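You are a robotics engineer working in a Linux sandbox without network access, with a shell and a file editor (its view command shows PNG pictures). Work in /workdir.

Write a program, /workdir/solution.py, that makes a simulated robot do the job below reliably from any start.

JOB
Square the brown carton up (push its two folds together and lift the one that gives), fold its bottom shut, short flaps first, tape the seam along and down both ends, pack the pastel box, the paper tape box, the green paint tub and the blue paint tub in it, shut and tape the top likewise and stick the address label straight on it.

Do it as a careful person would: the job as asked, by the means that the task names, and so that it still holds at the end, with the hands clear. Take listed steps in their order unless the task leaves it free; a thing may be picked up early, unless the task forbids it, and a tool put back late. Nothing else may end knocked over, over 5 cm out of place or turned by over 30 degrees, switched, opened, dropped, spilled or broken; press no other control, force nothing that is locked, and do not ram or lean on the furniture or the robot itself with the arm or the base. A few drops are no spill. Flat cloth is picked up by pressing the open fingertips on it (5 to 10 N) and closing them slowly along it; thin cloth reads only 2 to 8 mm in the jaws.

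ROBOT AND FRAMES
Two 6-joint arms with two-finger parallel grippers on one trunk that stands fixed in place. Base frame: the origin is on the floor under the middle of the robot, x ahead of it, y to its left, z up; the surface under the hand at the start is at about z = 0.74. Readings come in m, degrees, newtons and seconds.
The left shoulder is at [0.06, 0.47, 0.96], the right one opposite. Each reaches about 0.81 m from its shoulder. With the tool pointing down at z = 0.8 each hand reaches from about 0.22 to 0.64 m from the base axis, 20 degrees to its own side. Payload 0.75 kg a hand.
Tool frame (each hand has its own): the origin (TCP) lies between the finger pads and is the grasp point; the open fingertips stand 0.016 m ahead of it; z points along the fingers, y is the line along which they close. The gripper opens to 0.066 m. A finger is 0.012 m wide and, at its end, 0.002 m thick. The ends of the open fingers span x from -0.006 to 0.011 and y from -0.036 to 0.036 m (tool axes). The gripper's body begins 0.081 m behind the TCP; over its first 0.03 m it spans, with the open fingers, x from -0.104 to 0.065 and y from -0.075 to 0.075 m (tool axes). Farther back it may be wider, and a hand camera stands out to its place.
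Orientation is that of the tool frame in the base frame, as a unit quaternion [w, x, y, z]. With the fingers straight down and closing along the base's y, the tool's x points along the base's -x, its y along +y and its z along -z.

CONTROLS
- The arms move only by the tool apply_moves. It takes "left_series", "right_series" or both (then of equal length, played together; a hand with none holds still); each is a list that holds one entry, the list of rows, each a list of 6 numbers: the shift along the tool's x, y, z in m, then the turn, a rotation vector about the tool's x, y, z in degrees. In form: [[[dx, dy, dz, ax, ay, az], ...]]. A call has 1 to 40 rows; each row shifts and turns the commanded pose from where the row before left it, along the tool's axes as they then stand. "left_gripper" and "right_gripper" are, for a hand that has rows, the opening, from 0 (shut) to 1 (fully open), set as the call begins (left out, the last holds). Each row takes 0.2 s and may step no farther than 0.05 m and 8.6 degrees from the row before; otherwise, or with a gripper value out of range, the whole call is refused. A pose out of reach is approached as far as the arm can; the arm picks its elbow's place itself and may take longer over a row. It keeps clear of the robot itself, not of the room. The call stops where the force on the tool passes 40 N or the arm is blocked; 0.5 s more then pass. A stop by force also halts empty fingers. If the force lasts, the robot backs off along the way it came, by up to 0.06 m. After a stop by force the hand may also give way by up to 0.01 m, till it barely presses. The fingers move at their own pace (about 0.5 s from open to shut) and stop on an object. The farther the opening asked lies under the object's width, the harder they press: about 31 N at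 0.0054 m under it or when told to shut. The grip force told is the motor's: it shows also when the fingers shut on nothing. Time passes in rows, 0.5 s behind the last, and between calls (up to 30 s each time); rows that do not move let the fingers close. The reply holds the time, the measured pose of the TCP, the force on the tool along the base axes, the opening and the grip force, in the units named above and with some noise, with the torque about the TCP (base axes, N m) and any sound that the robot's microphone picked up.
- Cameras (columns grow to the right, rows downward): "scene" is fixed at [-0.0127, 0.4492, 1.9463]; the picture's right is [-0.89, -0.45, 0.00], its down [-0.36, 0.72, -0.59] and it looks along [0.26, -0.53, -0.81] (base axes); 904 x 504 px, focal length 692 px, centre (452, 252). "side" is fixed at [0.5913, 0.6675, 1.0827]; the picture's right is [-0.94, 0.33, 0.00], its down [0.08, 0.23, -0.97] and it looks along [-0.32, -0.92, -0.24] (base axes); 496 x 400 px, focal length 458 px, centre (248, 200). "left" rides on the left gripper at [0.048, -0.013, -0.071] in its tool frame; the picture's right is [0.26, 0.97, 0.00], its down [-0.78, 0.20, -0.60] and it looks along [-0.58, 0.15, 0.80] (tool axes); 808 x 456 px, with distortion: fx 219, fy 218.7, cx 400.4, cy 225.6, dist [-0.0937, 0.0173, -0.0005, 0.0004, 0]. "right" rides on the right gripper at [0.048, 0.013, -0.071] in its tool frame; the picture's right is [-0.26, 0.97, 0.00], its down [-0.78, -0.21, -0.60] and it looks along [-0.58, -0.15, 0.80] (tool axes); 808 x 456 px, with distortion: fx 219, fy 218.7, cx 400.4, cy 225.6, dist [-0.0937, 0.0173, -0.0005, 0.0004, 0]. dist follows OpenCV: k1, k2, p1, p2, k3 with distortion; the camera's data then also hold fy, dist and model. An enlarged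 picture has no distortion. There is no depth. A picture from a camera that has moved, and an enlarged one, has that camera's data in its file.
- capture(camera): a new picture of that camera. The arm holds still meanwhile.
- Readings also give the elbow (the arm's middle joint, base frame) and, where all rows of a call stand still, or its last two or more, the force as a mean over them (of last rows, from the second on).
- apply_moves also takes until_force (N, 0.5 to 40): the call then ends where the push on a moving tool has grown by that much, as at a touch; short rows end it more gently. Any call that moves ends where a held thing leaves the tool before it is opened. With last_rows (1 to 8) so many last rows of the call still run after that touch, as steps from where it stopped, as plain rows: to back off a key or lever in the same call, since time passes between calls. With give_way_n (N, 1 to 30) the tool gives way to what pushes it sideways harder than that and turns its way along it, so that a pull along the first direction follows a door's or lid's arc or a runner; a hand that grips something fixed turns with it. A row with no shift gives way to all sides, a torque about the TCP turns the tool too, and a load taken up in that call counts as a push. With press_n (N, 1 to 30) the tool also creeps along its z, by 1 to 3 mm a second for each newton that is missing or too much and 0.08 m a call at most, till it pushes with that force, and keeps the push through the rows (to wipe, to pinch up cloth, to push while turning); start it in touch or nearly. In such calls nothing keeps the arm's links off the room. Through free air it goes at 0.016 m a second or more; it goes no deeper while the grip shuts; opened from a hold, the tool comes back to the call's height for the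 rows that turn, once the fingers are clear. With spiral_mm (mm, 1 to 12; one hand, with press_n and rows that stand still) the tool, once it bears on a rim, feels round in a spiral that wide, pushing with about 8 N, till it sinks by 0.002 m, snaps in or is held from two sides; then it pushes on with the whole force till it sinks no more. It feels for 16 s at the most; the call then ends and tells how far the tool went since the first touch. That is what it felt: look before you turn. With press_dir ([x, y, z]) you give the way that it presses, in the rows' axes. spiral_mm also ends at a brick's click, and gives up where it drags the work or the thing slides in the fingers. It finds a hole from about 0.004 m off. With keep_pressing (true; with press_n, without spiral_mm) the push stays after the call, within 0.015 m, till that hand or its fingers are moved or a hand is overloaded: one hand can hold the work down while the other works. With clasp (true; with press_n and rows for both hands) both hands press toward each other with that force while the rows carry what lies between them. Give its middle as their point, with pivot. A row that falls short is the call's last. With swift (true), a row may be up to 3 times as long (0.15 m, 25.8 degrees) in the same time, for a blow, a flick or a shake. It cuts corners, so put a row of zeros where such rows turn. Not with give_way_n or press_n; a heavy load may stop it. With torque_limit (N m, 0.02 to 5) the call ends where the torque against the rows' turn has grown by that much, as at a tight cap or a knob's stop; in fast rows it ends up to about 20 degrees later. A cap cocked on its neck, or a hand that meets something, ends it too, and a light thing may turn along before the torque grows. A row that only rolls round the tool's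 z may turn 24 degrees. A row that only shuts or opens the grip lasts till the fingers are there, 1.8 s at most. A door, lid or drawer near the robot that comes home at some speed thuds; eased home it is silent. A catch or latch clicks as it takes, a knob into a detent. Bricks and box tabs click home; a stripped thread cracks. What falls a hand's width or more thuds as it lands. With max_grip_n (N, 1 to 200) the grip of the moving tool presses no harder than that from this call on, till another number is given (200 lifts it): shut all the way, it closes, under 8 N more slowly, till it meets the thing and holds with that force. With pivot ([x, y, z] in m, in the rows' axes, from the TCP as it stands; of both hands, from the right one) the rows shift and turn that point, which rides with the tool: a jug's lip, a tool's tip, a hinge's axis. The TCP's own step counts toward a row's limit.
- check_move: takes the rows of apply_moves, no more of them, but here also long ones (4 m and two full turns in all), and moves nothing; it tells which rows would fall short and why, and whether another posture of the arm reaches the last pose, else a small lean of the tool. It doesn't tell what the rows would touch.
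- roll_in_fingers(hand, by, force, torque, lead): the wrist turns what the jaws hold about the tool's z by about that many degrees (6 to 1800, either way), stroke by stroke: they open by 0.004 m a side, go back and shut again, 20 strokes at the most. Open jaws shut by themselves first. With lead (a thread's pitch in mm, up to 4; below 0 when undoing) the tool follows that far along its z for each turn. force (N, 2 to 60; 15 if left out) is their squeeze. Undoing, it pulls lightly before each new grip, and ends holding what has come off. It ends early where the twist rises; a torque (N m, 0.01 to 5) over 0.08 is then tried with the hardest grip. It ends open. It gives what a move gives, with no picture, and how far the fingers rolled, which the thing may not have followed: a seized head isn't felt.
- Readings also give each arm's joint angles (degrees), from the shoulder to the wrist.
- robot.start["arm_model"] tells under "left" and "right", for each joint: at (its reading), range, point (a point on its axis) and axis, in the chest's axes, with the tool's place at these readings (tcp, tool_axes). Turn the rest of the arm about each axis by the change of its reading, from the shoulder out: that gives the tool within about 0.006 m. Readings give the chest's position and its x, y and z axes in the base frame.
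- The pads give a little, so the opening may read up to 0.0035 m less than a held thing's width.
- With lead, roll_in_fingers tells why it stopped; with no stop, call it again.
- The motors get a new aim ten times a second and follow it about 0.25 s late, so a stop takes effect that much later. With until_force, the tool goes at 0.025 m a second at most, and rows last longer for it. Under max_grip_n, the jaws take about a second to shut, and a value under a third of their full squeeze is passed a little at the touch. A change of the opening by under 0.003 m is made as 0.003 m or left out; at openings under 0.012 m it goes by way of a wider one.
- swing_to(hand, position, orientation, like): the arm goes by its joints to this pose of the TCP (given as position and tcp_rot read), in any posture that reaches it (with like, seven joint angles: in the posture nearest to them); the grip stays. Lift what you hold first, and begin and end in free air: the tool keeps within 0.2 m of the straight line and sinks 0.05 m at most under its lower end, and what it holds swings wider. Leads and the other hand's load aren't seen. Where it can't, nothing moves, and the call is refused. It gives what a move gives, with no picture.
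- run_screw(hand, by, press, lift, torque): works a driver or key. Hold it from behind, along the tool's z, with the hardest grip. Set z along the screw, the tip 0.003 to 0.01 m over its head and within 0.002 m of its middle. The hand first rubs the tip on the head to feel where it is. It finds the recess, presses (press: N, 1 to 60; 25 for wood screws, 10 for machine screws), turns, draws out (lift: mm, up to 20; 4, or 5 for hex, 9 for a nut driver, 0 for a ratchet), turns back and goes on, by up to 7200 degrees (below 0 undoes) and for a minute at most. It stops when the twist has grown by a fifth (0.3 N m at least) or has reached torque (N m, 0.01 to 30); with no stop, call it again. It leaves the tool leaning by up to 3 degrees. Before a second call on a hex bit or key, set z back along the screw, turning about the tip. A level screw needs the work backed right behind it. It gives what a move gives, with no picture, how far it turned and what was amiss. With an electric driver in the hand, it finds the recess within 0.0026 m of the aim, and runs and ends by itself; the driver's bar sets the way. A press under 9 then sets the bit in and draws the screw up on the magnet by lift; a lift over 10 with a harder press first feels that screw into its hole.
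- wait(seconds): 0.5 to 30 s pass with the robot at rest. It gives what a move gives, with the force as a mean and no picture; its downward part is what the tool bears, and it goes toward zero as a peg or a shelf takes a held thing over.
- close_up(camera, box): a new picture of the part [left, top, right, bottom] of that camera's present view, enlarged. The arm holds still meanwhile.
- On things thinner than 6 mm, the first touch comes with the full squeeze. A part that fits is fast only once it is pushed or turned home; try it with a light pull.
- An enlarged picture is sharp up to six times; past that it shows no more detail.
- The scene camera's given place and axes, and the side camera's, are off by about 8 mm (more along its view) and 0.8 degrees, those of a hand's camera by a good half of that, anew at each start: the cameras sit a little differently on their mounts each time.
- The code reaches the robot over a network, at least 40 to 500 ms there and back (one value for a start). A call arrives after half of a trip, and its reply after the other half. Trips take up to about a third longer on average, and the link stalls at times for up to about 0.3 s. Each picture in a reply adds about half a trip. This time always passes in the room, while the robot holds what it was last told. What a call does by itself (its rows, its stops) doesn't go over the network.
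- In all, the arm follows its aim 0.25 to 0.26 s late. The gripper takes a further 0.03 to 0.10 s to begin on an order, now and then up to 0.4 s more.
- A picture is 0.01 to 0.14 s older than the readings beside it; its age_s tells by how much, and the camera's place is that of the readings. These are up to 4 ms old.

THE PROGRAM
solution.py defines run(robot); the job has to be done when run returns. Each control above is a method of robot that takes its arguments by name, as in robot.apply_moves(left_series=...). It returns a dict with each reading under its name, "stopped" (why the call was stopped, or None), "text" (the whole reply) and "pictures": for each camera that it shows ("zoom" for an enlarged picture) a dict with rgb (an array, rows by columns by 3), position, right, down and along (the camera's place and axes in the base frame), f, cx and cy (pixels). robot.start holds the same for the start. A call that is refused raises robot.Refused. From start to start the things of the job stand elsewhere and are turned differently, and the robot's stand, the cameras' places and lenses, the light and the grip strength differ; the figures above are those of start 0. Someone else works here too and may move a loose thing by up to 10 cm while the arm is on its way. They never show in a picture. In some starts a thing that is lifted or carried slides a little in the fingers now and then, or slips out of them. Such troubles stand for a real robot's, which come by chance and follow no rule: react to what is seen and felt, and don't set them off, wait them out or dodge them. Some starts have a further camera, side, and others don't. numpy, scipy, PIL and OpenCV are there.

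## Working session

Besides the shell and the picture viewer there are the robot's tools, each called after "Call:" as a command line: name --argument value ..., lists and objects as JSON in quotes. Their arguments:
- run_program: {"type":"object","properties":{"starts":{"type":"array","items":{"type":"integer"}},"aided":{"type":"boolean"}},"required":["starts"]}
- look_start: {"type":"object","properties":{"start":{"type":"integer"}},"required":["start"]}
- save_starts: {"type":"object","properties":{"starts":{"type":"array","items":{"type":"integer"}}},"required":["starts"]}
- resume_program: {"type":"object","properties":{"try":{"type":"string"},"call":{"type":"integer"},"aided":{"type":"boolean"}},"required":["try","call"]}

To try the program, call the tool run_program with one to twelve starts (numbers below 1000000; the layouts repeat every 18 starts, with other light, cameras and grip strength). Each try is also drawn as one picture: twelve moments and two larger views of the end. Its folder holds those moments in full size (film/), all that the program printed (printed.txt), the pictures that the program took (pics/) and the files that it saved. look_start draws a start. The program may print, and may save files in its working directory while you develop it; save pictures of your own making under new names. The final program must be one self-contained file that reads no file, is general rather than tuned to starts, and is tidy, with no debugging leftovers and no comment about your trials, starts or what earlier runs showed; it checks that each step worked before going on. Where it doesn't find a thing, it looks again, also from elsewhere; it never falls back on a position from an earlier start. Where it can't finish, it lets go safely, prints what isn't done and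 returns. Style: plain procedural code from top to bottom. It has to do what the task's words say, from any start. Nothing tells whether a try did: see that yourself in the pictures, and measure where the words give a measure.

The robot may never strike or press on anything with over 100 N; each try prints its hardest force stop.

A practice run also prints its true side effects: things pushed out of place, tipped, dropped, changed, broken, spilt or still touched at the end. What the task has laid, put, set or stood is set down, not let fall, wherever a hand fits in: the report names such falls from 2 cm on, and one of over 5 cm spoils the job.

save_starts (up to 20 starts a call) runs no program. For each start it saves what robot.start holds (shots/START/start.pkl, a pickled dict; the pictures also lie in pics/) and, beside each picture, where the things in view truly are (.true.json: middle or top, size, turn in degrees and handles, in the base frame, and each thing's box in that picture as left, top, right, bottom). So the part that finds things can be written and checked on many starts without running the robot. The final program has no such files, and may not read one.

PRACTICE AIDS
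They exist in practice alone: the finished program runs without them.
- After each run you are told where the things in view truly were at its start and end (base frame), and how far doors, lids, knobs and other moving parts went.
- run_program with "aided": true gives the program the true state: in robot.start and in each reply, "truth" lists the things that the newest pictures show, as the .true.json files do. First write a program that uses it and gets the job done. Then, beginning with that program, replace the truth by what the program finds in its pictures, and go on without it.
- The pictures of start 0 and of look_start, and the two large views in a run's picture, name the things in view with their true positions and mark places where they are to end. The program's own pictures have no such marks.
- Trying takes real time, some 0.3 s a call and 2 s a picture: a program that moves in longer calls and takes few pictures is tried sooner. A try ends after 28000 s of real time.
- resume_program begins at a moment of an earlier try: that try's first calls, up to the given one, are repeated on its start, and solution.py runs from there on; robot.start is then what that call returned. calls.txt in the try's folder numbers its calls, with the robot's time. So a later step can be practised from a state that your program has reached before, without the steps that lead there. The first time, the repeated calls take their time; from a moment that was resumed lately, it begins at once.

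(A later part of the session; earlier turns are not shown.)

Call:
run_program --starts '[162,163,164,165,166,167,168,169,170,171,172,173]'

```text
start 162: the program ran to its end; ended at 1674 s after 642 calls; force stops 0; side effects: none; picture: runs/104_start162/film.png
truly, at the start (base frame, m): brown carton middle [0.368, -0.282, 0.742], turned -90.0 degrees; pastel box middle [0.387, -0.045, 0.75], turned 12.0 degrees; brown carton inside top [0.324, -0.281, 0.813], turned -90.0 degrees; paper tape box middle [0.386, 0.098, 0.755], turned -176.0 degrees; green paint tub middle [0.268, -0.007, 0.76], turned -143.0 degrees; blue paint tub middle [0.279, 0.07, 0.76], turned 83.0 degrees; address label middle [0.504, 0.0, 0.815], turned -91.0 degrees; brown carton back wall middle [0.368, -0.422, 0.751], turned to 178.0 degrees (shut 90.0, open 0.0); brown carton back top flap middle [0.454, -0.422, 0.751], turned to 0.0 degrees (shut 90.0, open 0.0); green brush pen cap middle [0.267, 0.19, 0.768], turned -90.0 degrees; brown carton back bottom flap middle [0.282, -0.421, 0.751], turned to 0.0 degrees (shut 90.0, open 0.0); label feeder middle [0.542, -0.001, 0.777], turned -91.0 degrees; blue tape gun middle [0.467, -0.6, 0.769], turned 19.0 degrees; pillar knob middle [0.472, 0.2, 0.765], turned -90.0 degrees; orange brush pen cap middle [0.267, 0.23, 0.768], turned -90.0 degrees; brown carton front top flap middle [0.455, -0.282, 0.742], turned to 0.0 degrees (shut 90.0, open 0.0)
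truly, at the end (base frame, m): brown carton middle [0.313, -0.189, 0.792], turned 152.0 degrees; pastel box middle [0.403, -0.139, 0.757], turned 59.0 degrees; brown carton inside top [0.347, -0.126, 0.748], turned 152.0 degrees; paper tape box middle [0.346, -0.111, 0.759], turned 62.0 degrees; green paint tub middle [0.357, -0.088, 0.794], turned 165.0 degrees; blue paint tub middle [0.336, -0.131, 0.794], turned 26.0 degrees; address label middle [0.362, -0.097, 0.845], turned -119.0 degrees; red brush pen cap middle [0.267, 0.35, 0.768], turned -90.0 degrees; blue brush pen cap middle [0.267, 0.31, 0.768], turned -90.0 degrees; brown carton front top flap middle [0.33, -0.158, 0.843], turned to 90.4 degrees (shut 90.0, open 0.0); pink brush pen cap middle [0.267, 0.27, 0.768], turned -90.0 degrees; pen deck middle [0.357, 0.31, 0.756], turned -90.0 degrees; cap board middle [0.267, 0.31, 0.751], turned -90.0 degrees; orange brush pen cap middle [0.267, 0.23, 0.768], turned -90.0 degrees; brown carton left top flap middle [0.402, -0.157, 0.834], turned to 98.7 degrees (shut 90.0, open 0.0); deck rest middle [0.357, 0.31, 0.746], turned -90.0 degrees
truly, parts that move: brown carton back wall turns from 90 (shut) to 0 (open) degrees: 178 at the start, 47.7 to 178 on the way, 92.8 at the end; brown carton back top flap turns from 90 (shut) to 0 (open) degrees: 0 at the start, -81.6 to 90.6 on the way, 90.5 at the end; brown carton back bottom flap turns from 90 (shut) to 0 (open) degrees: 0 at the start, 0 to 90.6 on the way, 90 at the end; brown carton front top flap turns from 90 (shut) to 0 (open) degrees: 0 at the start, -81.1 to 90.6 on the way, 90.4 at the end; brown carton left top flap turns from 90 (shut) to 0 (open) degrees: 0 at the start, 0 to 162.3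 on the way, 98.7 at the end; brown carton left wall turns from 90 (shut) to 0 (open) degrees: 2 at the start, 2 to 132.3 on the way, 87.2 at the end; brown carton left bottom flap turns from 90 (shut) to 0 (open) degrees: 0 at the start, 0 to 164.8 on the way, 89.7 at the end; brown carton front bottom flap turns from 90 (shut) to 0 (open) degrees: 0 at the start, -0.1 to 90.6 on the way, 90 at the end

start 163: the program ran to its end; ended at 1818 s after 678 calls; force stops 0; side effects: none; picture: runs/104_start163/film.png
truly, at the start (base frame, m): brown carton middle [0.293, -0.127, 0.742], turned -77.0 degrees; pastel box middle [0.24, 0.058, 0.75], turned -165.0 degrees; brown carton inside top [0.249, -0.137, 0.813], turned -77.0 degrees; paper tape box middle [0.33, 0.217, 0.755], turned 84.0 degrees; green paint tub middle [0.213, 0.155, 0.76], turned 11.0 degrees; blue paint tub middle [0.399, 0.085, 0.76], turned 95.0 degrees; address label middle [0.492, 0.073, 0.815], turned -83.0 degrees; brown carton back top flap middle [0.408, -0.244, 0.751], turned to 0.0 degrees (shut 90.0, open 0.0); brown carton back wall middle [0.324, -0.264, 0.751], turned to 178.0 degrees (shut 90.0, open 0.0); brown carton front top flap middle [0.377, -0.108, 0.742], turned to 0.0 degrees (shut 90.0, open 0.0); brown carton left top flap middle [0.366, -0.079, 0.748], turned to 0.0 degrees (shut 90.0, open 0.0); brown carton left wall middle [0.286, -0.098, 0.748], turned to 2.0 degrees (shut 90.0, open 0.0); label feeder middle [0.53, 0.078, 0.777], turned -83.0 degrees; brown carton back bottom flap middle [0.24, -0.283, 0.751], turned to 0.0 degrees (shut 90.0, open 0.0); brown carton front bottom flap middle [0.209, -0.146, 0.742], turned to 0.0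 degrees (shut 90.0, open 0.0); leaflet middle [0.707, -0.275, 0.873], turned -93.0 degrees
truly, at the end (base frame, m): brown carton middle [0.306, -0.195, 0.792], turned 151.0 degrees; paper tape box middle [0.344, -0.114, 0.759], turned 60.0 degrees; blue paint tub middle [0.332, -0.135, 0.794], turned -5.0 degrees; address label middle [0.358, -0.101, 0.845], turned -119.0 degrees; brown carton front top flap middle [0.323, -0.164, 0.843], turned to 90.3 degrees (shut 90.0, open 0.0); green brush pen cap middle [0.217, 0.34, 0.768], turned -90.0 degrees; orange brush pen cap middle [0.217, 0.38, 0.768], turned -90.0 degrees; pink brush pen cap middle [0.217, 0.42, 0.768], turned -90.0 degrees; pillar knob middle [0.422, 0.35, 0.765], turned -90.0 degrees; pillar knob middle [0.422, 0.41, 0.765], turned -90.0 degrees; pen deck middle [0.307, 0.46, 0.756], turned -90.0 degrees; brown carton left top flap middle [0.396, -0.164, 0.835], turned to 97.2 degrees (shut 90.0, open 0.0); blue brush pen cap middle [0.217, 0.46, 0.768], turned -90.0 degrees; blue tape gun middle [0.366, -0.47, 0.769], turned 25.0 degrees; deck rest middle [0.307, 0.46, 0.746], turned -90.0 degrees; pillar middle [0.482, 0.35, 0.78], turned -90.0 degrees
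truly, parts that move: brown carton back top flap turns from 90 (shut) to 0 (open) degrees: 0 at the start, -80.8 to 90.5 on the way, 90.5 at the end; brown carton back wall turns from 90 (shut) to 0 (open) degrees: 178 at the start, 46.8 to 178 on the way, 92.7 at the end; brown carton front top flap turns from 90 (shut) to 0 (open) degrees: 0 at the start, -80.8 to 90.5 on the way, 90.3 at the end; brown carton left top flap turns from 90 (shut) to 0 (open) degrees: 0 at the start, 0 to 164.8 on the way, 97.2 at the end; brown carton left wall turns from 90 (shut) to 0 (open) degrees: 2 at the start, 2 to 133.2 on the way, 87.3 at the end; brown carton back bottom flap turns from 90 (shut) to 0 (open) degrees: 0 at the start, 0 to 90.6 on the way, 90 at the end; brown carton front bottom flap turns from 90 (shut) to 0 (open) degrees: 0 at the start, -0.3 to 90.6 on the way, 90 at the end; brown carton right bottom flap turns from 90 (shut) to 0 (open) degrees: -0 at the start, -0 to 165.1 on the way, 95.1 at the end

start 164: the program ran to its end; ended at 1671 s after 631 calls; force stops 0; side effects: none; picture: runs/104_start164/film.png
truly, at the start (base frame, m): brown carton middle [0.47, -0.119, 0.742], turned -89.0 degrees; pastel box middle [0.483, 0.031, 0.75], turned -7.0 degrees; brown carton inside top [0.425, -0.12, 0.813], turned -89.0 degrees; paper tape box middle [0.33, 0.202, 0.755], turned -151.0 degrees; green paint tub middle [0.322, 0.088, 0.76], turned -79.0 degrees; blue paint tub middle [0.501, 0.202, 0.76], turned 74.0 degrees; address label middle [0.595, 0.096, 0.815], turned -61.0 degrees; brown carton left bottom flap middle [0.387, -0.09, 0.748], turned to 0.0 degrees (shut 90.0, open 0.0); brown carton front bottom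 flap middle [0.383, -0.12, 0.742], turned to 0.0 degrees (shut 90.0, open 0.0); brown carton back bottom flap middle [0.385, -0.26, 0.751], turned to 0.0 degrees (shut 90.0, open 0.0); green brush pen cap middle [0.317, 0.34, 0.768], turned -90.0 degrees; brown carton left wall middle [0.469, -0.089, 0.748], turned to 2.0 degrees (shut 90.0, open 0.0); brown carton back wall middle [0.472, -0.259, 0.751], turned to 178.0 degrees (shut 90.0, open 0.0); orange brush pen cap middle [0.317, 0.38, 0.768], turned -90.0 degrees; brown carton left top flap middle [0.551, -0.088, 0.748], turned to 0.0 degrees (shut 90.0, open 0.0); pink brush pen cap middle [0.317, 0.42, 0.768], turned -90.0 degrees
truly, at the end (base frame, m): brown carton middle [0.309, -0.189, 0.792], turned 151.0 degrees; pastel box middle [0.401, -0.141, 0.757], turned -117.0 degrees; brown carton inside top [0.344, -0.126, 0.748], turned 151.0 degrees; paper tape box middle [0.349, -0.108, 0.759], turned 60.0 degrees; green paint tub middle [0.358, -0.089, 0.794], turned -142.0 degrees; blue paint tub middle [0.335, -0.13, 0.794], turned -14.0 degrees; address label middle [0.359, -0.099, 0.845], turned -119.0 degrees; green brush pen cap middle [0.317, 0.34, 0.768], turned -90.0 degrees; brown carton front top flap middle [0.327, -0.158, 0.843], turned to 90.4 degrees (shut 90.0, open 0.0); brown carton left top flap middle [0.399, -0.159, 0.835], turned to 96.6 degrees (shut 90.0, open 0.0); cap board middle [0.317, 0.46, 0.751], turned -90.0 degrees; pen deck middle [0.407, 0.46, 0.756], turned -90.0 degrees; brown carton left wall middle [0.43, -0.175, 0.792], turned to 87.2 degrees (shut 90.0, open 0.0); brown carton back top flap middle [0.356, -0.092, 0.843], turned to 90.6 degrees (shut 90.0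, open 0.0); brown carton right top flap middle [0.284, -0.091, 0.833], turned to 99.8 degrees (shut 90.0, open 0.0); pillar knob middle [0.522, 0.35, 0.765], turned -90.0 degrees
truly, parts that move: brown carton left bottom flap turns from 90 (shut) to 0 (open) degrees: 0 at the start, 0 to 160.9 on the way, 89.7 at the end; brown carton front bottom flap turns from 90 (shut) to 0 (open) degrees: 0 at the start, -0.4 to 90.5 on the way, 90 at the end; brown carton back bottom flap turns from 90 (shut) to 0 (open) degrees: 0 at the start, 0 to 90.6 on the way, 90 at the end; brown carton left wall turns from 90 (shut) to 0 (open) degrees: 2 at the start, 2 to 133.8 on the way, 87.2 at the end; brown carton back wall turns from 90 (shut) to 0 (open) degrees: 178 at the start, 46.2 to 178 on the way, 92.8 at the end; brown carton left top flap turns from 90 (shut) to 0 (open) degrees: 0 at the start, 0 to 163.8 on the way, 96.6 at the end; brown carton back top flap turns from 90 (shut) to 0 (open) degrees: 0 at the start, -82.5 to 90.6 on the way, 90.6 at the end; brown carton front top flap turns from 90 (shut) to 0 (open) degrees: 0 at the start, -80.2 to 90.5 on the way, 90.4 at the end

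start 165: the program ran to its end; ended at 1779 s after 691 calls; force stops 0; side effects: none; picture: runs/104_start165/film.png
truly, at the start (base frame, m): brown carton middle [0.339, -0.139, 0.742], turned -68.0 degrees; pastel box middle [0.381, 0.078, 0.75], turned -14.0 degrees; brown carton inside top [0.298, -0.156, 0.813], turned -68.0 degrees; paper tape box middle [0.41, 0.193, 0.755], turned -52.0 degrees; green paint tub middle [0.268, 0.078, 0.76], turned -71.0 degrees; blue paint tub middle [0.26, 0.147, 0.76], turned 3.0 degrees; address label middle [0.533, 0.21, 0.815], turned -113.0 degrees; brown carton back wall middle [0.392, -0.268, 0.751], turned to 178.0 degrees (shut 90.0, open 0.0); brown carton back bottom flap middle [0.312, -0.301, 0.751], turned to 0.0 degrees (shut 90.0, open 0.0); brown carton back top flap middle [0.472, -0.235, 0.751], turned to 0.0 degrees (shut 90.0, open 0.0); brown carton left wall middle [0.328, -0.111, 0.748], turned to 2.0 degrees (shut 90.0, open 0.0); brown carton front bottom flap middle [0.259, -0.171, 0.742], turned to 0.0 degrees (shut 90.0, open 0.0); brown carton front top flap middle [0.419, -0.106, 0.742], turned to 0.0 degrees (shut 90.0, open 0.0); brown carton left bottom flap middle [0.252, -0.142, 0.748], turned to 0.0 degrees (shut 90.0, open 0.0); brown carton left top flap middle [0.404, -0.08, 0.748], turned to 0.0 degrees (shut 90.0, open 0.0); green brush pen cap middle [0.267, 0.34, 0.768], turned -90.0 degrees
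truly, at the end (base frame, m): brown carton middle [0.313, -0.189, 0.792], turned 151.0 degrees; pastel box middle [0.407, -0.14, 0.757], turned -116.0 degrees; brown carton inside top [0.348, -0.127, 0.748], turned 151.0 degrees; paper tape box middle [0.352, -0.108, 0.759], turned -120.0 degrees; green paint tub middle [0.363, -0.089, 0.794], turned -128.0 degrees; blue paint tub middle [0.34, -0.13, 0.794], turned -57.0 degrees; address label middle [0.366, -0.1, 0.845], turned -119.0 degrees; green brush pen cap middle [0.267, 0.34, 0.768], turned -90.0 degrees; brown carton front top flap middle [0.331, -0.158, 0.843], turned to 90.4 degrees (shut 90.0, open 0.0); blue brush pen cap middle [0.267, 0.46, 0.768], turned -90.0 degrees; brown carton left top flap middle [0.403, -0.159, 0.834], turned to 98.5 degrees (shut 90.0, open 0.0); pen deck middle [0.357, 0.46, 0.756], turned -90.0 degrees; red brush pen cap middle [0.267, 0.5, 0.768], turned -90.0 degrees; cap board middle [0.267, 0.46, 0.751], turned -90.0 degrees; deck rest middle [0.357, 0.46, 0.746], turned -90.0 degrees; pillar knob middle [0.472, 0.35, 0.765], turned -90.0 degrees
truly, parts that move: brown carton back wall turns from 90 (shut) to 0 (open) degrees: 178 at the start, 46.7 to 178 on the way, 92.8 at the end; brown carton back bottom flap turns from 90 (shut) to 0 (open) degrees: 0 at the start, 0 to 90.6 on the way, 90 at the end; brown carton back top flap turns from 90 (shut) to 0 (open) degrees: 0 at the start, -80 to 90.5 on the way, 90.5 at the end; brown carton left wall turns from 90 (shut) to 0 (open) degrees: 2 at the start, 2 to 133.3 on the way, 87.2 at the end; brown carton front bottom flap turns from 90 (shut) to 0 (open) degrees: 0 at the start, 0 to 90.6 on the way, 90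 at the end; brown carton front top flap turns from 90 (shut) to 0 (open) degrees: 0 at the start, -81.4 to 90.6 on the way, 90.4 at the end; brown carton left bottom flap turns from 90 (shut) to 0 (open) degrees: 0 at the start, 0 to 165.2 on the way, 89.7 at the end; brown carton left top flap turns from 90 (shut) to 0 (open) degrees: 0 at the start, 0 to 168.8 on the way, 98.5 at the end

start 166: the program ran to its end; ended at 2020 s after 814 calls; force stops 2, the hardest at 40 N; side effects: none; picture: runs/104_start166/film.png
truly, at the start (base frame, m): brown carton middle [0.387, -0.195, 0.742], turned -90.0 degrees; pastel box middle [0.363, 0.002, 0.75], turned 70.0 degrees; brown carton inside top [0.342, -0.195, 0.813], turned -90.0 degrees; paper tape box middle [0.394, 0.113, 0.755], turned -175.0 degrees; green paint tub middle [0.282, -0.015, 0.76], turned -80.0 degrees; blue paint tub middle [0.274, 0.162, 0.76], turned 40.0 degrees; address label middle [0.52, 0.045, 0.815], turned -90.0 degrees; green brush pen cap middle [0.267, 0.24, 0.768], turned -90.0 degrees; brown carton left wall middle [0.387, -0.165, 0.748], turned to 2.0 degrees (shut 90.0, open 0.0); brown carton left bottom flap middle [0.305, -0.165, 0.748], turned to 0.0 degrees (shut 90.0, open 0.0); brown carton front bottom flap middle [0.301, -0.195, 0.742], turned to 0.0 degrees (shut 90.0, open 0.0); brown carton back wall middle [0.387, -0.335, 0.751], turned to 178.0 degrees (shut 90.0, open 0.0); orange brush pen cap middle [0.267, 0.28, 0.768], turned -90.0 degrees; brown carton back bottom flap middle [0.301, -0.335, 0.751], turned to 0.0 degrees (shut 90.0, open 0.0); brown carton left top flap middle [0.469, -0.165, 0.748], turned to 0.0 degrees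 (shut 90.0, open 0.0); pillar knob middle [0.472, 0.25, 0.765], turned -90.0 degrees
truly, at the end (base frame, m): brown carton middle [0.309, -0.191, 0.793], turned 151.0 degrees; pastel box middle [0.403, -0.142, 0.757], turned 61.0 degrees; brown carton inside top [0.344, -0.128, 0.748], turned 151.0 degrees; paper tape box middle [0.349, -0.107, 0.759], turned 60.0 degrees; green paint tub middle [0.363, -0.086, 0.794], turned -131.0 degrees; blue paint tub middle [0.337, -0.128, 0.794], turned -24.0 degrees; address label middle [0.36, -0.098, 0.845], turned -121.0 degrees; blue brush pen cap middle [0.267, 0.36, 0.768], turned -90.0 degrees; red brush pen cap middle [0.267, 0.4, 0.768], turned -90.0 degrees; pink brush pen cap middle [0.267, 0.32, 0.768], turned -90.0 degrees; purple brush pen cap middle [0.267, 0.44, 0.768], turned -90.0 degrees; brown carton front top flap middle [0.326, -0.16, 0.843], turned to 90.3 degrees (shut 90.0, open 0.0); orange brush pen cap middle [0.267, 0.28, 0.768], turned -90.0 degrees; pen deck middle [0.357, 0.36, 0.756], turned -90.0 degrees; cap board middle [0.267, 0.36, 0.751], turned -90.0 degrees; green brush pen cap middle [0.267, 0.24, 0.768], turned -90.0 degrees
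truly, parts that move: brown carton left wall turns from 90 (shut) to 0 (open) degrees: 2 at the start, 2 to 129.8 on the way, 87.2 at the end; brown carton left bottom flap turns from 90 (shut) to 0 (open) degrees: 0 at the start, -0.2 to 165.1 on the way, 89.7 at the end; brown carton front bottom flap turns from 90 (shut) to 0 (open) degrees: 0 at the start, -0.4 to 90.6 on the way, 90 at the end; brown carton back wall turns from 90 (shut) to 0 (open) degrees: 178 at the start, 50.2 to 178 on the way, 92.8 at the end; brown carton back bottom flap turns from 90 (shut) to 0 (open) degrees: 0 at the start, 0 to 90.6 on the way, 90 at the end; brown carton left top flap turns from 90 (shut) to 0 (open) degrees: 0 at the start, 0 to 162.7 on the way, 95.3 at the end; brown carton front top flap turns from 90 (shut) to 0 (open) degrees: 0 at the start, -80 to 90.5 on the way, 90.3 at the end; brown carton back top flap turns from 90 (shut) to 0 (open) degrees: 0 at the start, -80.6 to 90.6 on the way, 90.6 at the end

start 167: the program ran to its end; ended at 1623 s after 649 calls; force stops 0; side effects: none; picture: runs/104_start167/film.png
truly, at the start (base frame, m): brown carton middle [0.459, -0.106, 0.742], turned -103.0 degrees; pastel box middle [0.271, 0.054, 0.75], turned -2.0 degrees; brown carton inside top [0.416, -0.096, 0.813], turned -103.0 degrees; paper tape box middle [0.287, 0.154, 0.755], turned 148.0 degrees; green paint tub middle [0.391, 0.163, 0.76], turned -173.0 degrees; blue paint tub middle [0.401, 0.232, 0.76], turned -157.0 degrees; address label middle [0.564, 0.133, 0.815], turned -94.0 degrees; green brush pen cap middle [0.267, 0.34, 0.768], turned -90.0 degrees; brown carton back bottom flap middle [0.343, -0.222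, 0.751], turned to 0.0 degrees (shut 90.0, open 0.0); pillar knob middle [0.472, 0.35, 0.765], turned -90.0 degrees; orange brush pen cap middle [0.267, 0.38, 0.768], turned -90.0 degrees; brown carton front bottom flap middle [0.375, -0.086, 0.742], turned to 0.0 degrees (shut 90.0, open 0.0); brown carton left bottom flap middle [0.386, -0.058, 0.748], turned to 0.0 degrees (shut 90.0, open 0.0); brown carton right bottom flap middle [0.34, -0.253, 0.744], turned to -0.0 degrees (shut 90.0, open 0.0); brown carton back wall middle [0.427, -0.242, 0.751], turned to 178.0 degrees (shut 90.0, open 0.0); pillar middle [0.532, 0.35, 0.78], turned -90.0 degrees
truly, at the end (base frame, m): brown carton middle [0.31, -0.191, 0.792], turned 152.0 degrees; pastel box middle [0.401, -0.137, 0.757], turned -118.0 degrees; brown carton inside top [0.343, -0.127, 0.748], turned 152.0 degrees; paper tape box middle [0.346, -0.11, 0.759], turned 62.0 degrees; green paint tub middle [0.357, -0.089, 0.794], turned 127.0 degrees; blue paint tub middle [0.335, -0.132, 0.794], turned 120.0 degrees; address label middle [0.358, -0.098, 0.845], turned -119.0 degrees; orange brush pen cap middle [0.267, 0.38, 0.768], turned -90.0 degrees; green brush pen cap middle [0.267, 0.34, 0.768], turned -90.0 degrees; brown carton front top flap middle [0.326, -0.159, 0.843], turned to 90.3 degrees (shut 90.0, open 0.0); pink brush pen cap middle [0.267, 0.42, 0.768], turned -90.0 degrees; blue brush pen cap middle [0.267, 0.46, 0.768], turned -90.0 degrees; brown carton left top flap middle [0.398, -0.158, 0.835], turned to 97.1 degrees (shut 90.0, open 0.0); red brush pen cap middle [0.267, 0.5, 0.768], turned -90.0 degrees; pen deck middle [0.357, 0.46, 0.756], turned -90.0 degrees; cap board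 middle [0.267, 0.46, 0.751], turned -90.0 degrees
truly, parts that move: brown carton back bottom flap turns from 90 (shut) to 0 (open) degrees: 0 at the start, 0 to 90.6 on the way, 90 at the end; brown carton front bottom flap turns from 90 (shut) to 0 (open) degrees: 0 at the start, -0.2 to 90.6 on the way, 90 at the end; brown carton left bottom flap turns from 90 (shut) to 0 (open) degrees: 0 at the start, 0 to 167.5 on the way, 89.7 at the end; brown carton right bottom flap turns from 90 (shut) to 0 (open) degrees: -0 at the start, -0 to 165.7 on the way, 97.8 at the end; brown carton back wall turns from 90 (shut) to 0 (open) degrees: 178 at the start, 48 to 178 on the way, 92.8 at the end; brown carton back top flap turns from 90 (shut) to 0 (open) degrees: 0 at the start, -80 to 90.6 on the way, 90.6 at the end; brown carton left wall turns from 90 (shut) to 0 (open) degrees: 2 at the start, 2 to 132 on the way, 87.2 at the end; brown carton front top flap turns from 90 (shut) to 0 (open) degrees: 0 at the start, -80.9 to 90.5 on the way, 90.3 at the end

start 168: the program ran to its end; ended at 1609 s after 618 calls; force stops 0; side effects: none; picture: runs/104_start168/film.png
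truly, at the start (base frame, m): brown carton middle [0.427, -0.101, 0.742], turned -69.0 degrees; pastel box middle [0.306, 0.134, 0.75], turned -95.0 degrees; brown carton inside top [0.385, -0.117, 0.813], turned -69.0 degrees; paper tape box middle [0.416, 0.078, 0.755], turned -100.0 degrees; green paint tub middle [0.282, 0.004, 0.76], turned 41.0 degrees; blue paint tub middle [0.391, 0.195, 0.76], turned -31.0 degrees; address label middle [0.555, 0.085, 0.815], turned -92.0 degrees; green brush pen cap middle [0.267, 0.29, 0.768], turned -90.0 degrees; pillar knob middle [0.472, 0.3, 0.765], turned -90.0 degrees; brown carton back bottom flap middle [0.395, -0.262, 0.751], turned to 0.0 degrees (shut 90.0, open 0.0); pillar middle [0.532, 0.3, 0.78], turned -90.0 degrees; orange brush pen cap middle [0.267, 0.33, 0.768], turned -90.0 degrees; brown carton back wall middle [0.476, -0.232, 0.751], turned to 178.0 degrees (shut 90.0, open 0.0); pillar knob middle [0.472, 0.36, 0.765], turned -90.0 degrees; brown carton front bottom flap middle [0.346, -0.131, 0.742], turned to 0.0 degrees (shut 90.0, open 0.0); pillar board middle [0.502, 0.33, 0.751], turned -90.0 degrees
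truly, at the end (base frame, m): brown carton middle [0.308, -0.192, 0.792], turned 152.0 degrees; pastel box middle [0.396, -0.14, 0.757], turned -117.0 degrees; brown carton inside top [0.342, -0.128, 0.748], turned 152.0 degrees; paper tape box middle [0.343, -0.112, 0.759], turned -119.0 degrees; green paint tub middle [0.356, -0.09, 0.794], turned -35.0 degrees; blue paint tub middle [0.332, -0.13, 0.794], turned -109.0 degrees; address label middle [0.358, -0.1, 0.845], turned -117.0 degrees; orange brush pen cap middle [0.267, 0.33, 0.768], turned -90.0 degrees; green brush pen cap middle [0.267, 0.29, 0.768], turned -90.0 degrees; brown carton front top flap middle [0.325, -0.16, 0.843], turned to 90.4 degrees (shut 90.0, open 0.0); pen deck middle [0.357, 0.41, 0.756], turned -90.0 degrees; cap board middle [0.267, 0.41, 0.751], turned -90.0 degrees; brown carton left top flap middle [0.397, -0.159, 0.833], turned to 99.7 degrees (shut 90.0, open 0.0); pillar knob middle [0.472, 0.36, 0.765], turned -90.0 degrees; pillar knob middle [0.472, 0.3, 0.765], turned -90.0 degrees; brown carton back top flap middle [0.353, -0.093, 0.843], turned to 90.5 degrees (shut 90.0, open 0.0)
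truly, parts that move: brown carton back bottom flap turns from 90 (shut) to 0 (open) degrees: 0 at the start, 0 to 90.6 on the way, 90 at the end; brown carton back wall turns from 90 (shut) to 0 (open) degrees: 178 at the start, 45 to 178 on the way, 92.7 at the end; brown carton front bottom flap turns from 90 (shut) to 0 (open) degrees: 0 at the start, -0.3 to 90.5 on the way, 90 at the end; brown carton left bottom flap turns from 90 (shut) to 0 (open) degrees: 0 at the start, 0 to 162.5 on the way, 89.7 at the end; brown carton left wall turns from 90 (shut) to 0 (open) degrees: 2 at the start, 2 to 135 on the way, 87.3 at the end; brown carton back top flap turns from 90 (shut) to 0 (open) degrees: 0 at the start, -80.8 to 90.6 on the way, 90.5 at the end; brown carton left top flap turns from 90 (shut) to 0 (open) degrees: 0 at the start, 0 to 163.9 on the way, 99.7 at the end; brown carton front top flap turns from 90 (shut) to 0 (open) degrees: 0 at the start, -81 to 90.6 on the way, 90.4 at the end

start 169: the program ran to its end; ended at 1842 s after 745 calls; force stops 0; side effects: none; picture: runs/104_start169/film.png
truly, at the start (base frame, m): brown carton middle [0.351, -0.136, 0.742], turned -67.0 degrees; pastel box middle [0.305, 0.077, 0.75], turned -4.0 degrees; brown carton inside top [0.311, -0.154, 0.813], turned -67.0 degrees; paper tape box middle [0.4, 0.196, 0.755], turned -26.0 degrees; green paint tub middle [0.51, -0.047, 0.76], turned -75.0 degrees; blue paint tub middle [0.429, 0.042, 0.76], turned 22.0 degrees; address label middle [0.535, 0.093, 0.815], turned -66.0 degrees; brown carton back wall middle [0.407, -0.264, 0.751], turned to 178.0 degrees (shut 90.0, open 0.0); brown carton back top flap middle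 [0.486, -0.23, 0.751], turned to 0.0 degrees (shut 90.0, open 0.0); brown carton back bottom flap middle [0.328, -0.299, 0.751], turned to 0.0 degrees (shut 90.0, open 0.0); brown carton left top flap middle [0.415, -0.076, 0.748], turned to 0.0 degrees (shut 90.0, open 0.0); brown carton front top flap middle [0.431, -0.102, 0.742], turned to 0.0 degrees (shut 90.0, open 0.0); brown carton left wall middle [0.339, -0.108, 0.748], turned to 2.0 degrees (shut 90.0, open 0.0); blue tape gun middle [0.437, -0.494, 0.769], turned 4.0 degrees; brown carton front bottom flap middle [0.272, -0.171, 0.742], turned to 0.0 degrees (shut 90.0, open 0.0); green brush pen cap middle [0.267, 0.29, 0.768], turned -90.0 degrees
truly, at the end (base frame, m): brown carton middle [0.31, -0.196, 0.792], turned 151.0 degrees; pastel box middle [0.399, -0.149, 0.757], turned -115.0 degrees; brown carton inside top [0.345, -0.134, 0.748], turned 151.0 degrees; paper tape box middle [0.345, -0.119, 0.759], turned -119.0 degrees; green paint tub middle [0.353, -0.098, 0.794], turned -57.0 degrees; blue paint tub middle [0.332, -0.139, 0.794], turned -47.0 degrees; address label middle [0.358, -0.103, 0.845], turned -119.0 degrees; pink brush pen cap middle [0.267, 0.37, 0.768], turned -90.0 degrees; orange brush pen cap middle [0.267, 0.33, 0.768], turned -90.0 degrees; blue brush pen cap middle [0.267, 0.41, 0.768], turned -90.0 degrees; brown carton front top flap middle [0.327, -0.165, 0.843], turned to 90.2 degrees (shut 90.0, open 0.0); green brush pen cap middle [0.267, 0.29, 0.768], turned -90.0 degrees; red brush pen cap middle [0.267, 0.45, 0.768], turned -90.0 degrees; pen deck middle [0.357, 0.41, 0.756], turned -90.0 degrees; purple brush pen cap middle [0.267, 0.49, 0.768], turned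 -90.0 degrees; cap board middle [0.267, 0.41, 0.751], turned -90.0 degrees
truly, parts that move: brown carton back wall turns from 90 (shut) to 0 (open) degrees: 178 at the start, 49.6 to 178 on the way, 92.8 at the end; brown carton back top flap turns from 90 (shut) to 0 (open) degrees: 0 at the start, -80.9 to 90.6 on the way, 90.6 at the end; brown carton back bottom flap turns from 90 (shut) to 0 (open) degrees: 0 at the start, 0 to 90.6 on the way, 90 at the end; brown carton left top flap turns from 90 (shut) to 0 (open) degrees: 0 at the start, 0 to 164.7 on the way, 100.2 at the end; brown carton front top flap turns from 90 (shut) to 0 (open) degrees: 0 at the start, -80.4 to 90.4 on the way, 90.2 at the end; brown carton left wall turns from 90 (shut) to 0 (open) degrees: 2 at the start, 2 to 130.4 on the way, 87.2 at the end; brown carton front bottom flap turns from 90 (shut) to 0 (open) degrees: 0 at the start, -0.3 to 90.6 on the way, 90 at the end; brown carton left bottom flap turns from 90 (shut) to 0 (open) degrees: 0 at the start, 0 to 162.3 on the way, 89.7 at the end

start 170: the program ran to its end; ended at 1332 s after 549 calls; force stops 0; side effects: kit paint green is still touched; kit paint blue is still touched; kit pastels is still touched; kit tapes is still touched; picture: runs/104_start170/film.png
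truly, at the start (base frame, m): brown carton middle [0.277, -0.089, 0.742], turned -102.0 degrees; pastel box middle [0.359, 0.074, 0.75], turned -3.0 degrees; brown carton inside top [0.234, -0.08, 0.813], turned -102.0 degrees; paper tape box middle [0.348, 0.205, 0.755], turned -137.0 degrees; green paint tub middle [0.263, 0.09, 0.76], turned 59.0 degrees; blue paint tub middle [0.476, -0.002, 0.76], turned 94.0 degrees; address label middle [0.517, 0.156, 0.815], turned -127.0 degrees; brown carton left top flap middle [0.364, -0.076, 0.748], turned to 0.0 degrees (shut 90.0, open 0.0); brown carton front top flap middle [0.362, -0.107, 0.742], turned to 0.0 degrees (shut 90.0, open 0.0); brown carton left wall middle [0.283, -0.06, 0.748], turned to 2.0 degrees (shut 90.0, open 0.0); brown carton back top flap middle [0.334, -0.244, 0.751], turned to 0.0 degrees (shut 90.0, open 0.0); brown carton back wall middle [0.249, -0.226, 0.751], turned to 178.0 degrees (shut 90.0, open 0.0); brown carton left bottom flap middle [0.203, -0.043, 0.748], turned to 0.0 degrees (shut 90.0, open 0.0); pillar knob middle [0.422, 0.35, 0.765], turned -90.0 degrees; brown carton front bottom flap middle [0.193, -0.072, 0.742], turned to 0.0 degrees (shut 90.0, open 0.0); label feeder middle [0.547, 0.134, 0.777], turned -127.0 degrees
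truly, at the end (base frame, m): brown carton middle [0.325, -0.117, 0.861], turned 11.0 degrees; pastel box middle [0.022, 0.044, 0.843], turned -91.0 degrees; brown carton inside top [0.312, -0.047, 0.906], turned 11.0 degrees; paper tape box middle [0.102, 0.043, 0.848], turned 89.0 degrees; green paint tub middle [0.02, -0.067, 0.853], turned 29.0 degrees; blue paint tub middle [0.098, -0.066, 0.853], turned 136.0 degrees; address label middle [0.517, 0.156, 0.815], turned -127.0 degrees; brown carton front bottom flap middle [0.32, -0.089, 0.934], turned to 52.8 degrees (shut 90.0, open 0.0); green brush pen cap middle [0.217, 0.34, 0.768], turned -90.0 degrees; pen deck middle [0.307, 0.46, 0.756], turned -90.0 degrees; pillar knob middle [0.422, 0.41, 0.765], turned -90.0 degrees; pillar middle [0.482, 0.41, 0.78], turned -90.0 degrees; cap board middle [0.217, 0.46, 0.751], turned -90.0 degrees; blue tape gun middle [0.408, -0.494, 0.769], turned 8.0 degrees; pillar board middle [0.452, 0.38, 0.751], turned -90.0 degrees; brown carton left bottom flap middle [0.25, -0.06, 0.904], turned to 96.0 degrees (shut 90.0, open 0.0)
truly, parts that move: brown carton left top flap turns from 90 (shut) to 0 (open) degrees: 0 at the start, 0 to 0 on the way, 0 at the end; brown carton front top flap turns from 90 (shut) to 0 (open) degrees: 0 at the start, -1.2 to 1.3 on the way, -0.3 at the end; brown carton left wall turns from 90 (shut) to 0 (open) degrees: 2 at the start, 2 to 133.4 on the way, 87.2 at the end; brown carton back top flap turns from 90 (shut) to 0 (open) degrees: 0 at the start, 0 to 2.9 on the way, 1.2 at the end; brown carton back wall turns from 90 (shut) to 0 (open) degrees: 178 at the start, 46.6 to 178 on the way, 92.8 at the end; brown carton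 left bottom flap turns from 90 (shut) to 0 (open) degrees: 0 at the start, 0 to 162.4 on the way, 96 at the end; brown carton front bottom flap turns from 90 (shut) to 0 (open) degrees: 0 at the start, 0 to 90 on the way, 52.8 at the end; brown carton right top flap turns from 90 (shut) to 0 (open) degrees: -0 at the start, -0 to 0.1 on the way, 0.1 at the end
Stopped, as the right arm cannot reach [ 0.468 -0.115  1.167]. Not done: tape the bottom; put the tape gun back; turn the carton over; open its top wide; pack the goods; fold the top shut; tape the top; stick the label on; put the tape gun back.

start 171: the program ran to its end; ended at 1734 s after 683 calls; force stops 0; side effects: none; picture: runs/104_start171/film.png
truly, at the start (base frame, m): brown carton middle [0.429, -0.145, 0.742], turned -95.0 degrees; pastel box middle [0.439, 0.044, 0.75], turned 179.0 degrees; brown carton inside top [0.384, -0.141, 0.813], turned -95.0 degrees; paper tape box middle [0.482, 0.16, 0.755], turned 15.0 degrees; green paint tub middle [0.605, -0.06, 0.76], turned -156.0 degrees; blue paint tub middle [0.359, 0.128, 0.76], turned -107.0 degrees; address label middle [0.592, 0.11, 0.815], turned -91.0 degrees; brown carton left bottom flap middle [0.35, -0.107, 0.748], turned to 0.0 degrees (shut 90.0, open 0.0); brown carton front bottom flap middle [0.343, -0.137, 0.742], turned to 0.0 degrees (shut 90.0, open 0.0); brown carton left wall middle [0.432, -0.115, 0.748], turned to 2.0 degrees (shut 90.0, open 0.0); brown carton back bottom flap middle [0.33, -0.276, 0.751], turned to 0.0 degrees (shut 90.0, open 0.0); brown carton back wall middle [0.416, -0.284, 0.751], turned to 178.0 degrees (shut 90.0, open 0.0); green brush pen cap middle [0.317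, 0.34, 0.768], turned -90.0 degrees; brown carton left top flap middle [0.514, -0.122, 0.748], turned to 0.0 degrees (shut 90.0, open 0.0); brown carton front top flap middle [0.515, -0.153, 0.742], turned to 0.0 degrees (shut 90.0, open 0.0); orange brush pen cap middle [0.317, 0.38, 0.768], turned -90.0 degrees
truly, at the end (base frame, m): brown carton middle [0.307, -0.189, 0.792], turned 149.0 degrees; pastel box middle [0.396, -0.14, 0.757], turned 58.0 degrees; brown carton inside top [0.343, -0.127, 0.748], turned 149.0 degrees; paper tape box middle [0.343, -0.111, 0.759], turned -120.0 degrees; green paint tub middle [0.357, -0.09, 0.794], turned -133.0 degrees; blue paint tub middle [0.333, -0.13, 0.794], turned -178.0 degrees; address label middle [0.357, -0.1, 0.845], turned -120.0 degrees; orange brush pen cap middle [0.317, 0.38, 0.768], turned -90.0 degrees; green brush pen cap middle [0.317, 0.34, 0.768], turned -90.0 degrees; pink brush pen cap middle [0.317, 0.42, 0.768], turned -90.0 degrees; brown carton front top flap middle [0.325, -0.158, 0.843], turned to 90.4 degrees (shut 90.0, open 0.0); blue brush pen cap middle [0.317, 0.46, 0.768], turned -90.0 degrees; brown carton left top flap middle [0.397, -0.161, 0.832], turned to 101.5 degrees (shut 90.0, open 0.0); red brush pen cap middle [0.317, 0.5, 0.768], turned -90.0 degrees; cap board middle [0.317, 0.46, 0.751], turned -90.0 degrees; pen deck middle [0.407, 0.46, 0.756], turned -90.0 degrees
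truly, parts that move: brown carton left bottom flap turns from 90 (shut) to 0 (open) degrees: 0 at the start, 0 to 161.5 on the way, 89.7 at the end; brown carton front bottom flap turns from 90 (shut) to 0 (open) degrees: 0 at the start, -0.2 to 90.4 on the way, 90 at the end; brown carton left wall turns from 90 (shut) to 0 (open) degrees: 2 at the start, 2 to 134 on the way, 87.3 at the end; brown carton back bottom flap turns from 90 (shut) to 0 (open) degrees: 0 at the start, 0 to 90.6 on the way, 90 at the end; brown carton back wall turns from 90 (shut) to 0 (open) degrees: 178 at the start, 46 to 178 on the way, 92.7 at the end; brown carton left top flap turns from 90 (shut) to 0 (open) degrees: 0 at the start, 0 to 166.7 on the way, 101.5 at the end; brown carton front top flap turns from 90 (shut) to 0 (open) degrees: 0 at the start, -81.2 to 90.6 on the way, 90.4 at the end; brown carton back top flap turns from 90 (shut) to 0 (open) degrees: 0 at the start, -80.1 to 90.6 on the way, 90.6 at the end

start 172: the program ran to its end; ended at 846 s after 324 calls; force stops 0; side effects: kit paint green is still touched; kit paint blue is still touched; kit pastels is still touched; kit tapes is still touched; picture: runs/104_start172/film.png
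truly, at the start (base frame, m): brown carton middle [0.438, -0.145, 0.742], turned -101.0 degrees; pastel box middle [0.456, 0.055, 0.75], turned 62.0 degrees; brown carton inside top [0.394, -0.136, 0.813], turned -101.0 degrees; paper tape box middle [0.381, 0.2, 0.755], turned -26.0 degrees; green paint tub middle [0.259, 0.043, 0.76], turned 146.0 degrees; blue paint tub middle [0.269, 0.198, 0.76], turned -92.0 degrees; address label middle [0.574, 0.093, 0.815], turned -66.0 degrees; brown carton left bottom flap middle [0.363, -0.1, 0.748], turned to 0.0 degrees (shut 90.0, open 0.0); brown carton front bottom flap middle [0.353, -0.128, 0.742], turned to 0.0 degrees (shut 90.0, open 0.0); green brush pen cap middle [0.267, 0.29, 0.768], turned -90.0 degrees; brown carton left wall middle [0.444, -0.115, 0.748], turned to 2.0 degrees (shut 90.0, open 0.0); brown carton back bottom flap middle [0.326, -0.266, 0.751], turned to 0.0 degrees (shut 90.0, open 0.0); orange brush pen cap middle [0.267, 0.33, 0.768], turned -90.0 degrees; brown carton back wall middle [0.411, -0.282, 0.751], turned to 178.0 degrees (shut 90.0, open 0.0); pillar knob middle [0.472, 0.3, 0.765], turned -90.0 degrees; brown carton left top flap middle [0.525, -0.131, 0.748], turned to 0.0 degrees (shut 90.0, open 0.0)
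truly, at the end (base frame, m): brown carton middle [0.298, -0.186, 0.861], turned -16.0 degrees; pastel box middle [0.023, 0.04, 0.843], turned 90.0 degrees; brown carton inside top [0.318, -0.117, 0.906], turned -16.0 degrees; paper tape box middle [0.103, 0.038, 0.848], turned -90.0 degrees; green paint tub middle [0.022, -0.071, 0.853], turned 121.0 degrees; blue paint tub middle [0.103, -0.074, 0.853], turned -131.0 degrees; address label middle [0.574, 0.093, 0.815], turned -66.0 degrees; brown carton front bottom flap middle [0.306, -0.159, 0.934], turned to 52.4 degrees (shut 90.0, open 0.0); pink brush pen cap middle [0.267, 0.37, 0.768], turned -90.0 degrees; brown carton right bottom flap middle [0.386, -0.135, 0.902], turned to 100.0 degrees (shut 90.0, open 0.0); orange brush pen cap middle [0.267, 0.33, 0.768], turned -90.0 degrees; blue brush pen cap middle [0.267, 0.41, 0.768], turned -90.0 degrees; green brush pen cap middle [0.267, 0.29, 0.768], turned -90.0 degrees; blue tape gun middle [0.325, -0.507, 0.789], turned 21.0 degrees; brown carton left bottom flap middle [0.256, -0.102, 0.902], turned to 99.9 degrees (shut 90.0, open 0.0); pen deck middle [0.357, 0.41, 0.756], turned -90.0 degrees
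truly, parts that move: brown carton left bottom flap turns from 90 (shut) to 0 (open) degrees: 0 at the start, 0 to 164.2 on the way, 99.9 at the end; brown carton front bottom flap turns from 90 (shut) to 0 (open) degrees: 0 at the start, -0.2 to 89.2 on the way, 52.4 at the end; brown carton left wall turns from 90 (shut) to 0 (open) degrees: 2 at the start, 2 to 133.5 on the way, 87.2 at the end; brown carton back bottom flap turns from 90 (shut) to 0 (open) degrees: 0 at the start, 0 to 87.3 on the way, 51.1 at the end; brown carton back wall turns from 90 (shut) to 0 (open) degrees: 178 at the start, 46.5 to 178 on the way, 92.8 at the end; brown carton left top flap turns from 90 (shut) to 0 (open) degrees: 0 at the start, 0 to 0 on the way, 0 at the end; brown carton back top flap turns from 90 (shut) to 0 (open) degrees: 0 at the start, 0 to 1.2 on the way, 0.7 at the end; brown carton front top flap turns from 90 (shut) to 0 (open) degrees: 0 at the start, -0.3 to 0.8 on the way, 0.2 at the end
Stopped, as the tape gun could not be taken. Not done: tape the bottom; put the tape gun back; turn the carton over; open its top wide; pack the goods; fold the top shut; tape the top; stick the label on; put the tape gun back.

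start 173: the program ran to its end; ended at 1990 s after 754 calls; force stops 0; side effects: none; picture: runs/104_start173/film.png
truly, at the start (base frame, m): brown carton middle [0.453, -0.225, 0.742], turned -94.0 degrees; pastel box middle [0.289, -0.065, 0.75], turned 9.0 degrees; brown carton inside top [0.409, -0.222, 0.813], turned -94.0 degrees; paper tape box middle [0.395, 0.02, 0.755], turned 105.0 degrees; green paint tub middle [0.228, -0.177, 0.76], turned 74.0 degrees; blue paint tub middle [0.276, 0.027, 0.76], turned -175.0 degrees; address label middle [0.473, 0.043, 0.815], turned -87.0 degrees; label feeder middle [0.511, 0.045, 0.777], turned -87.0 degrees; pillar knob middle [0.422, 0.2, 0.765], turned -90.0 degrees; pillar middle [0.482, 0.2, 0.78], turned -90.0 degrees; green brush pen cap middle [0.217, 0.19, 0.768], turned -90.0 degrees; brown carton left bottom flap middle [0.373, -0.189, 0.748], turned to 0.0 degrees (shut 90.0, open 0.0); brown carton front bottom flap middle [0.367, -0.219, 0.742], turned to 0.0 degrees (shut 90.0, open 0.0); brown carton back bottom flap middle [0.357, -0.359, 0.751], turned to 0.0 degrees (shut 90.0, open 0.0); brown carton left wall middle [0.455, -0.195, 0.748], turned to 2.0 degrees (shut 90.0, open 0.0); orange brush pen cap middle [0.217, 0.23, 0.768], turned -90.0 degrees
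truly, at the end (base frame, m): brown carton middle [0.309, -0.188, 0.792], turned 153.0 degrees; pastel box middle [0.401, -0.136, 0.757], turned 63.0 degrees; brown carton inside top [0.342, -0.125, 0.748], turned 153.0 degrees; paper tape box middle [0.345, -0.109, 0.759], turned 62.0 degrees; blue paint tub middle [0.334, -0.127, 0.794], turned 130.0 degrees; address label middle [0.359, -0.096, 0.845], turned -118.0 degrees; brown carton front top flap middle [0.325, -0.157, 0.843], turned to 90.4 degrees (shut 90.0, open 0.0); red brush pen cap middle [0.217, 0.35, 0.768], turned -90.0 degrees; blue brush pen cap middle [0.217, 0.31, 0.768], turned -90.0 degrees; pen deck middle [0.307, 0.31, 0.756], turned -90.0 degrees; pink brush pen cap middle [0.217, 0.27, 0.768], turned -90.0 degrees; brown carton left top flap middle [0.398, -0.155, 0.832], turned to 101.0 degrees (shut 90.0, open 0.0); deck rest middle [0.307, 0.31, 0.746], turned -90.0 degrees; cap board middle [0.217, 0.31, 0.751], turned -90.0 degrees; orange brush pen cap middle [0.217, 0.23, 0.768], turned -90.0 degrees; pillar knob middle [0.422, 0.26, 0.765], turned -90.0 degrees
truly, parts that move: brown carton left bottom flap turns from 90 (shut) to 0 (open) degrees: 0 at the start, 0 to 164.2 on the way, 89.7 at the end; brown carton front bottom flap turns from 90 (shut) to 0 (open) degrees: 0 at the start, -0.4 to 90.6 on the way, 90 at the end; brown carton back bottom flap turns from 90 (shut) to 0 (open) degrees: 0 at the start, 0 to 90.6 on the way, 90 at the end; brown carton left wall turns from 90 (shut) to 0 (open) degrees: 2 at the start, 2 to 133.6 on the way, 87.3 at the end; brown carton back wall turns from 90 (shut) to 0 (open) degrees: 178 at the start, 46.4 to 178 on the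 way, 92.7 at the end; brown carton left top flap turns from 90 (shut) to 0 (open) degrees: 0 at the start, 0 to 166 on the way, 101 at the end; brown carton front top flap turns from 90 (shut) to 0 (open) degrees: 0 at the start, -81.1 to 90.6 on the way, 90.4 at the end; brown carton back top flap turns from 90 (shut) to 0 (open) degrees: 0 at the start, -79.3 to 90.5 on the way, 90.4 at the end
```

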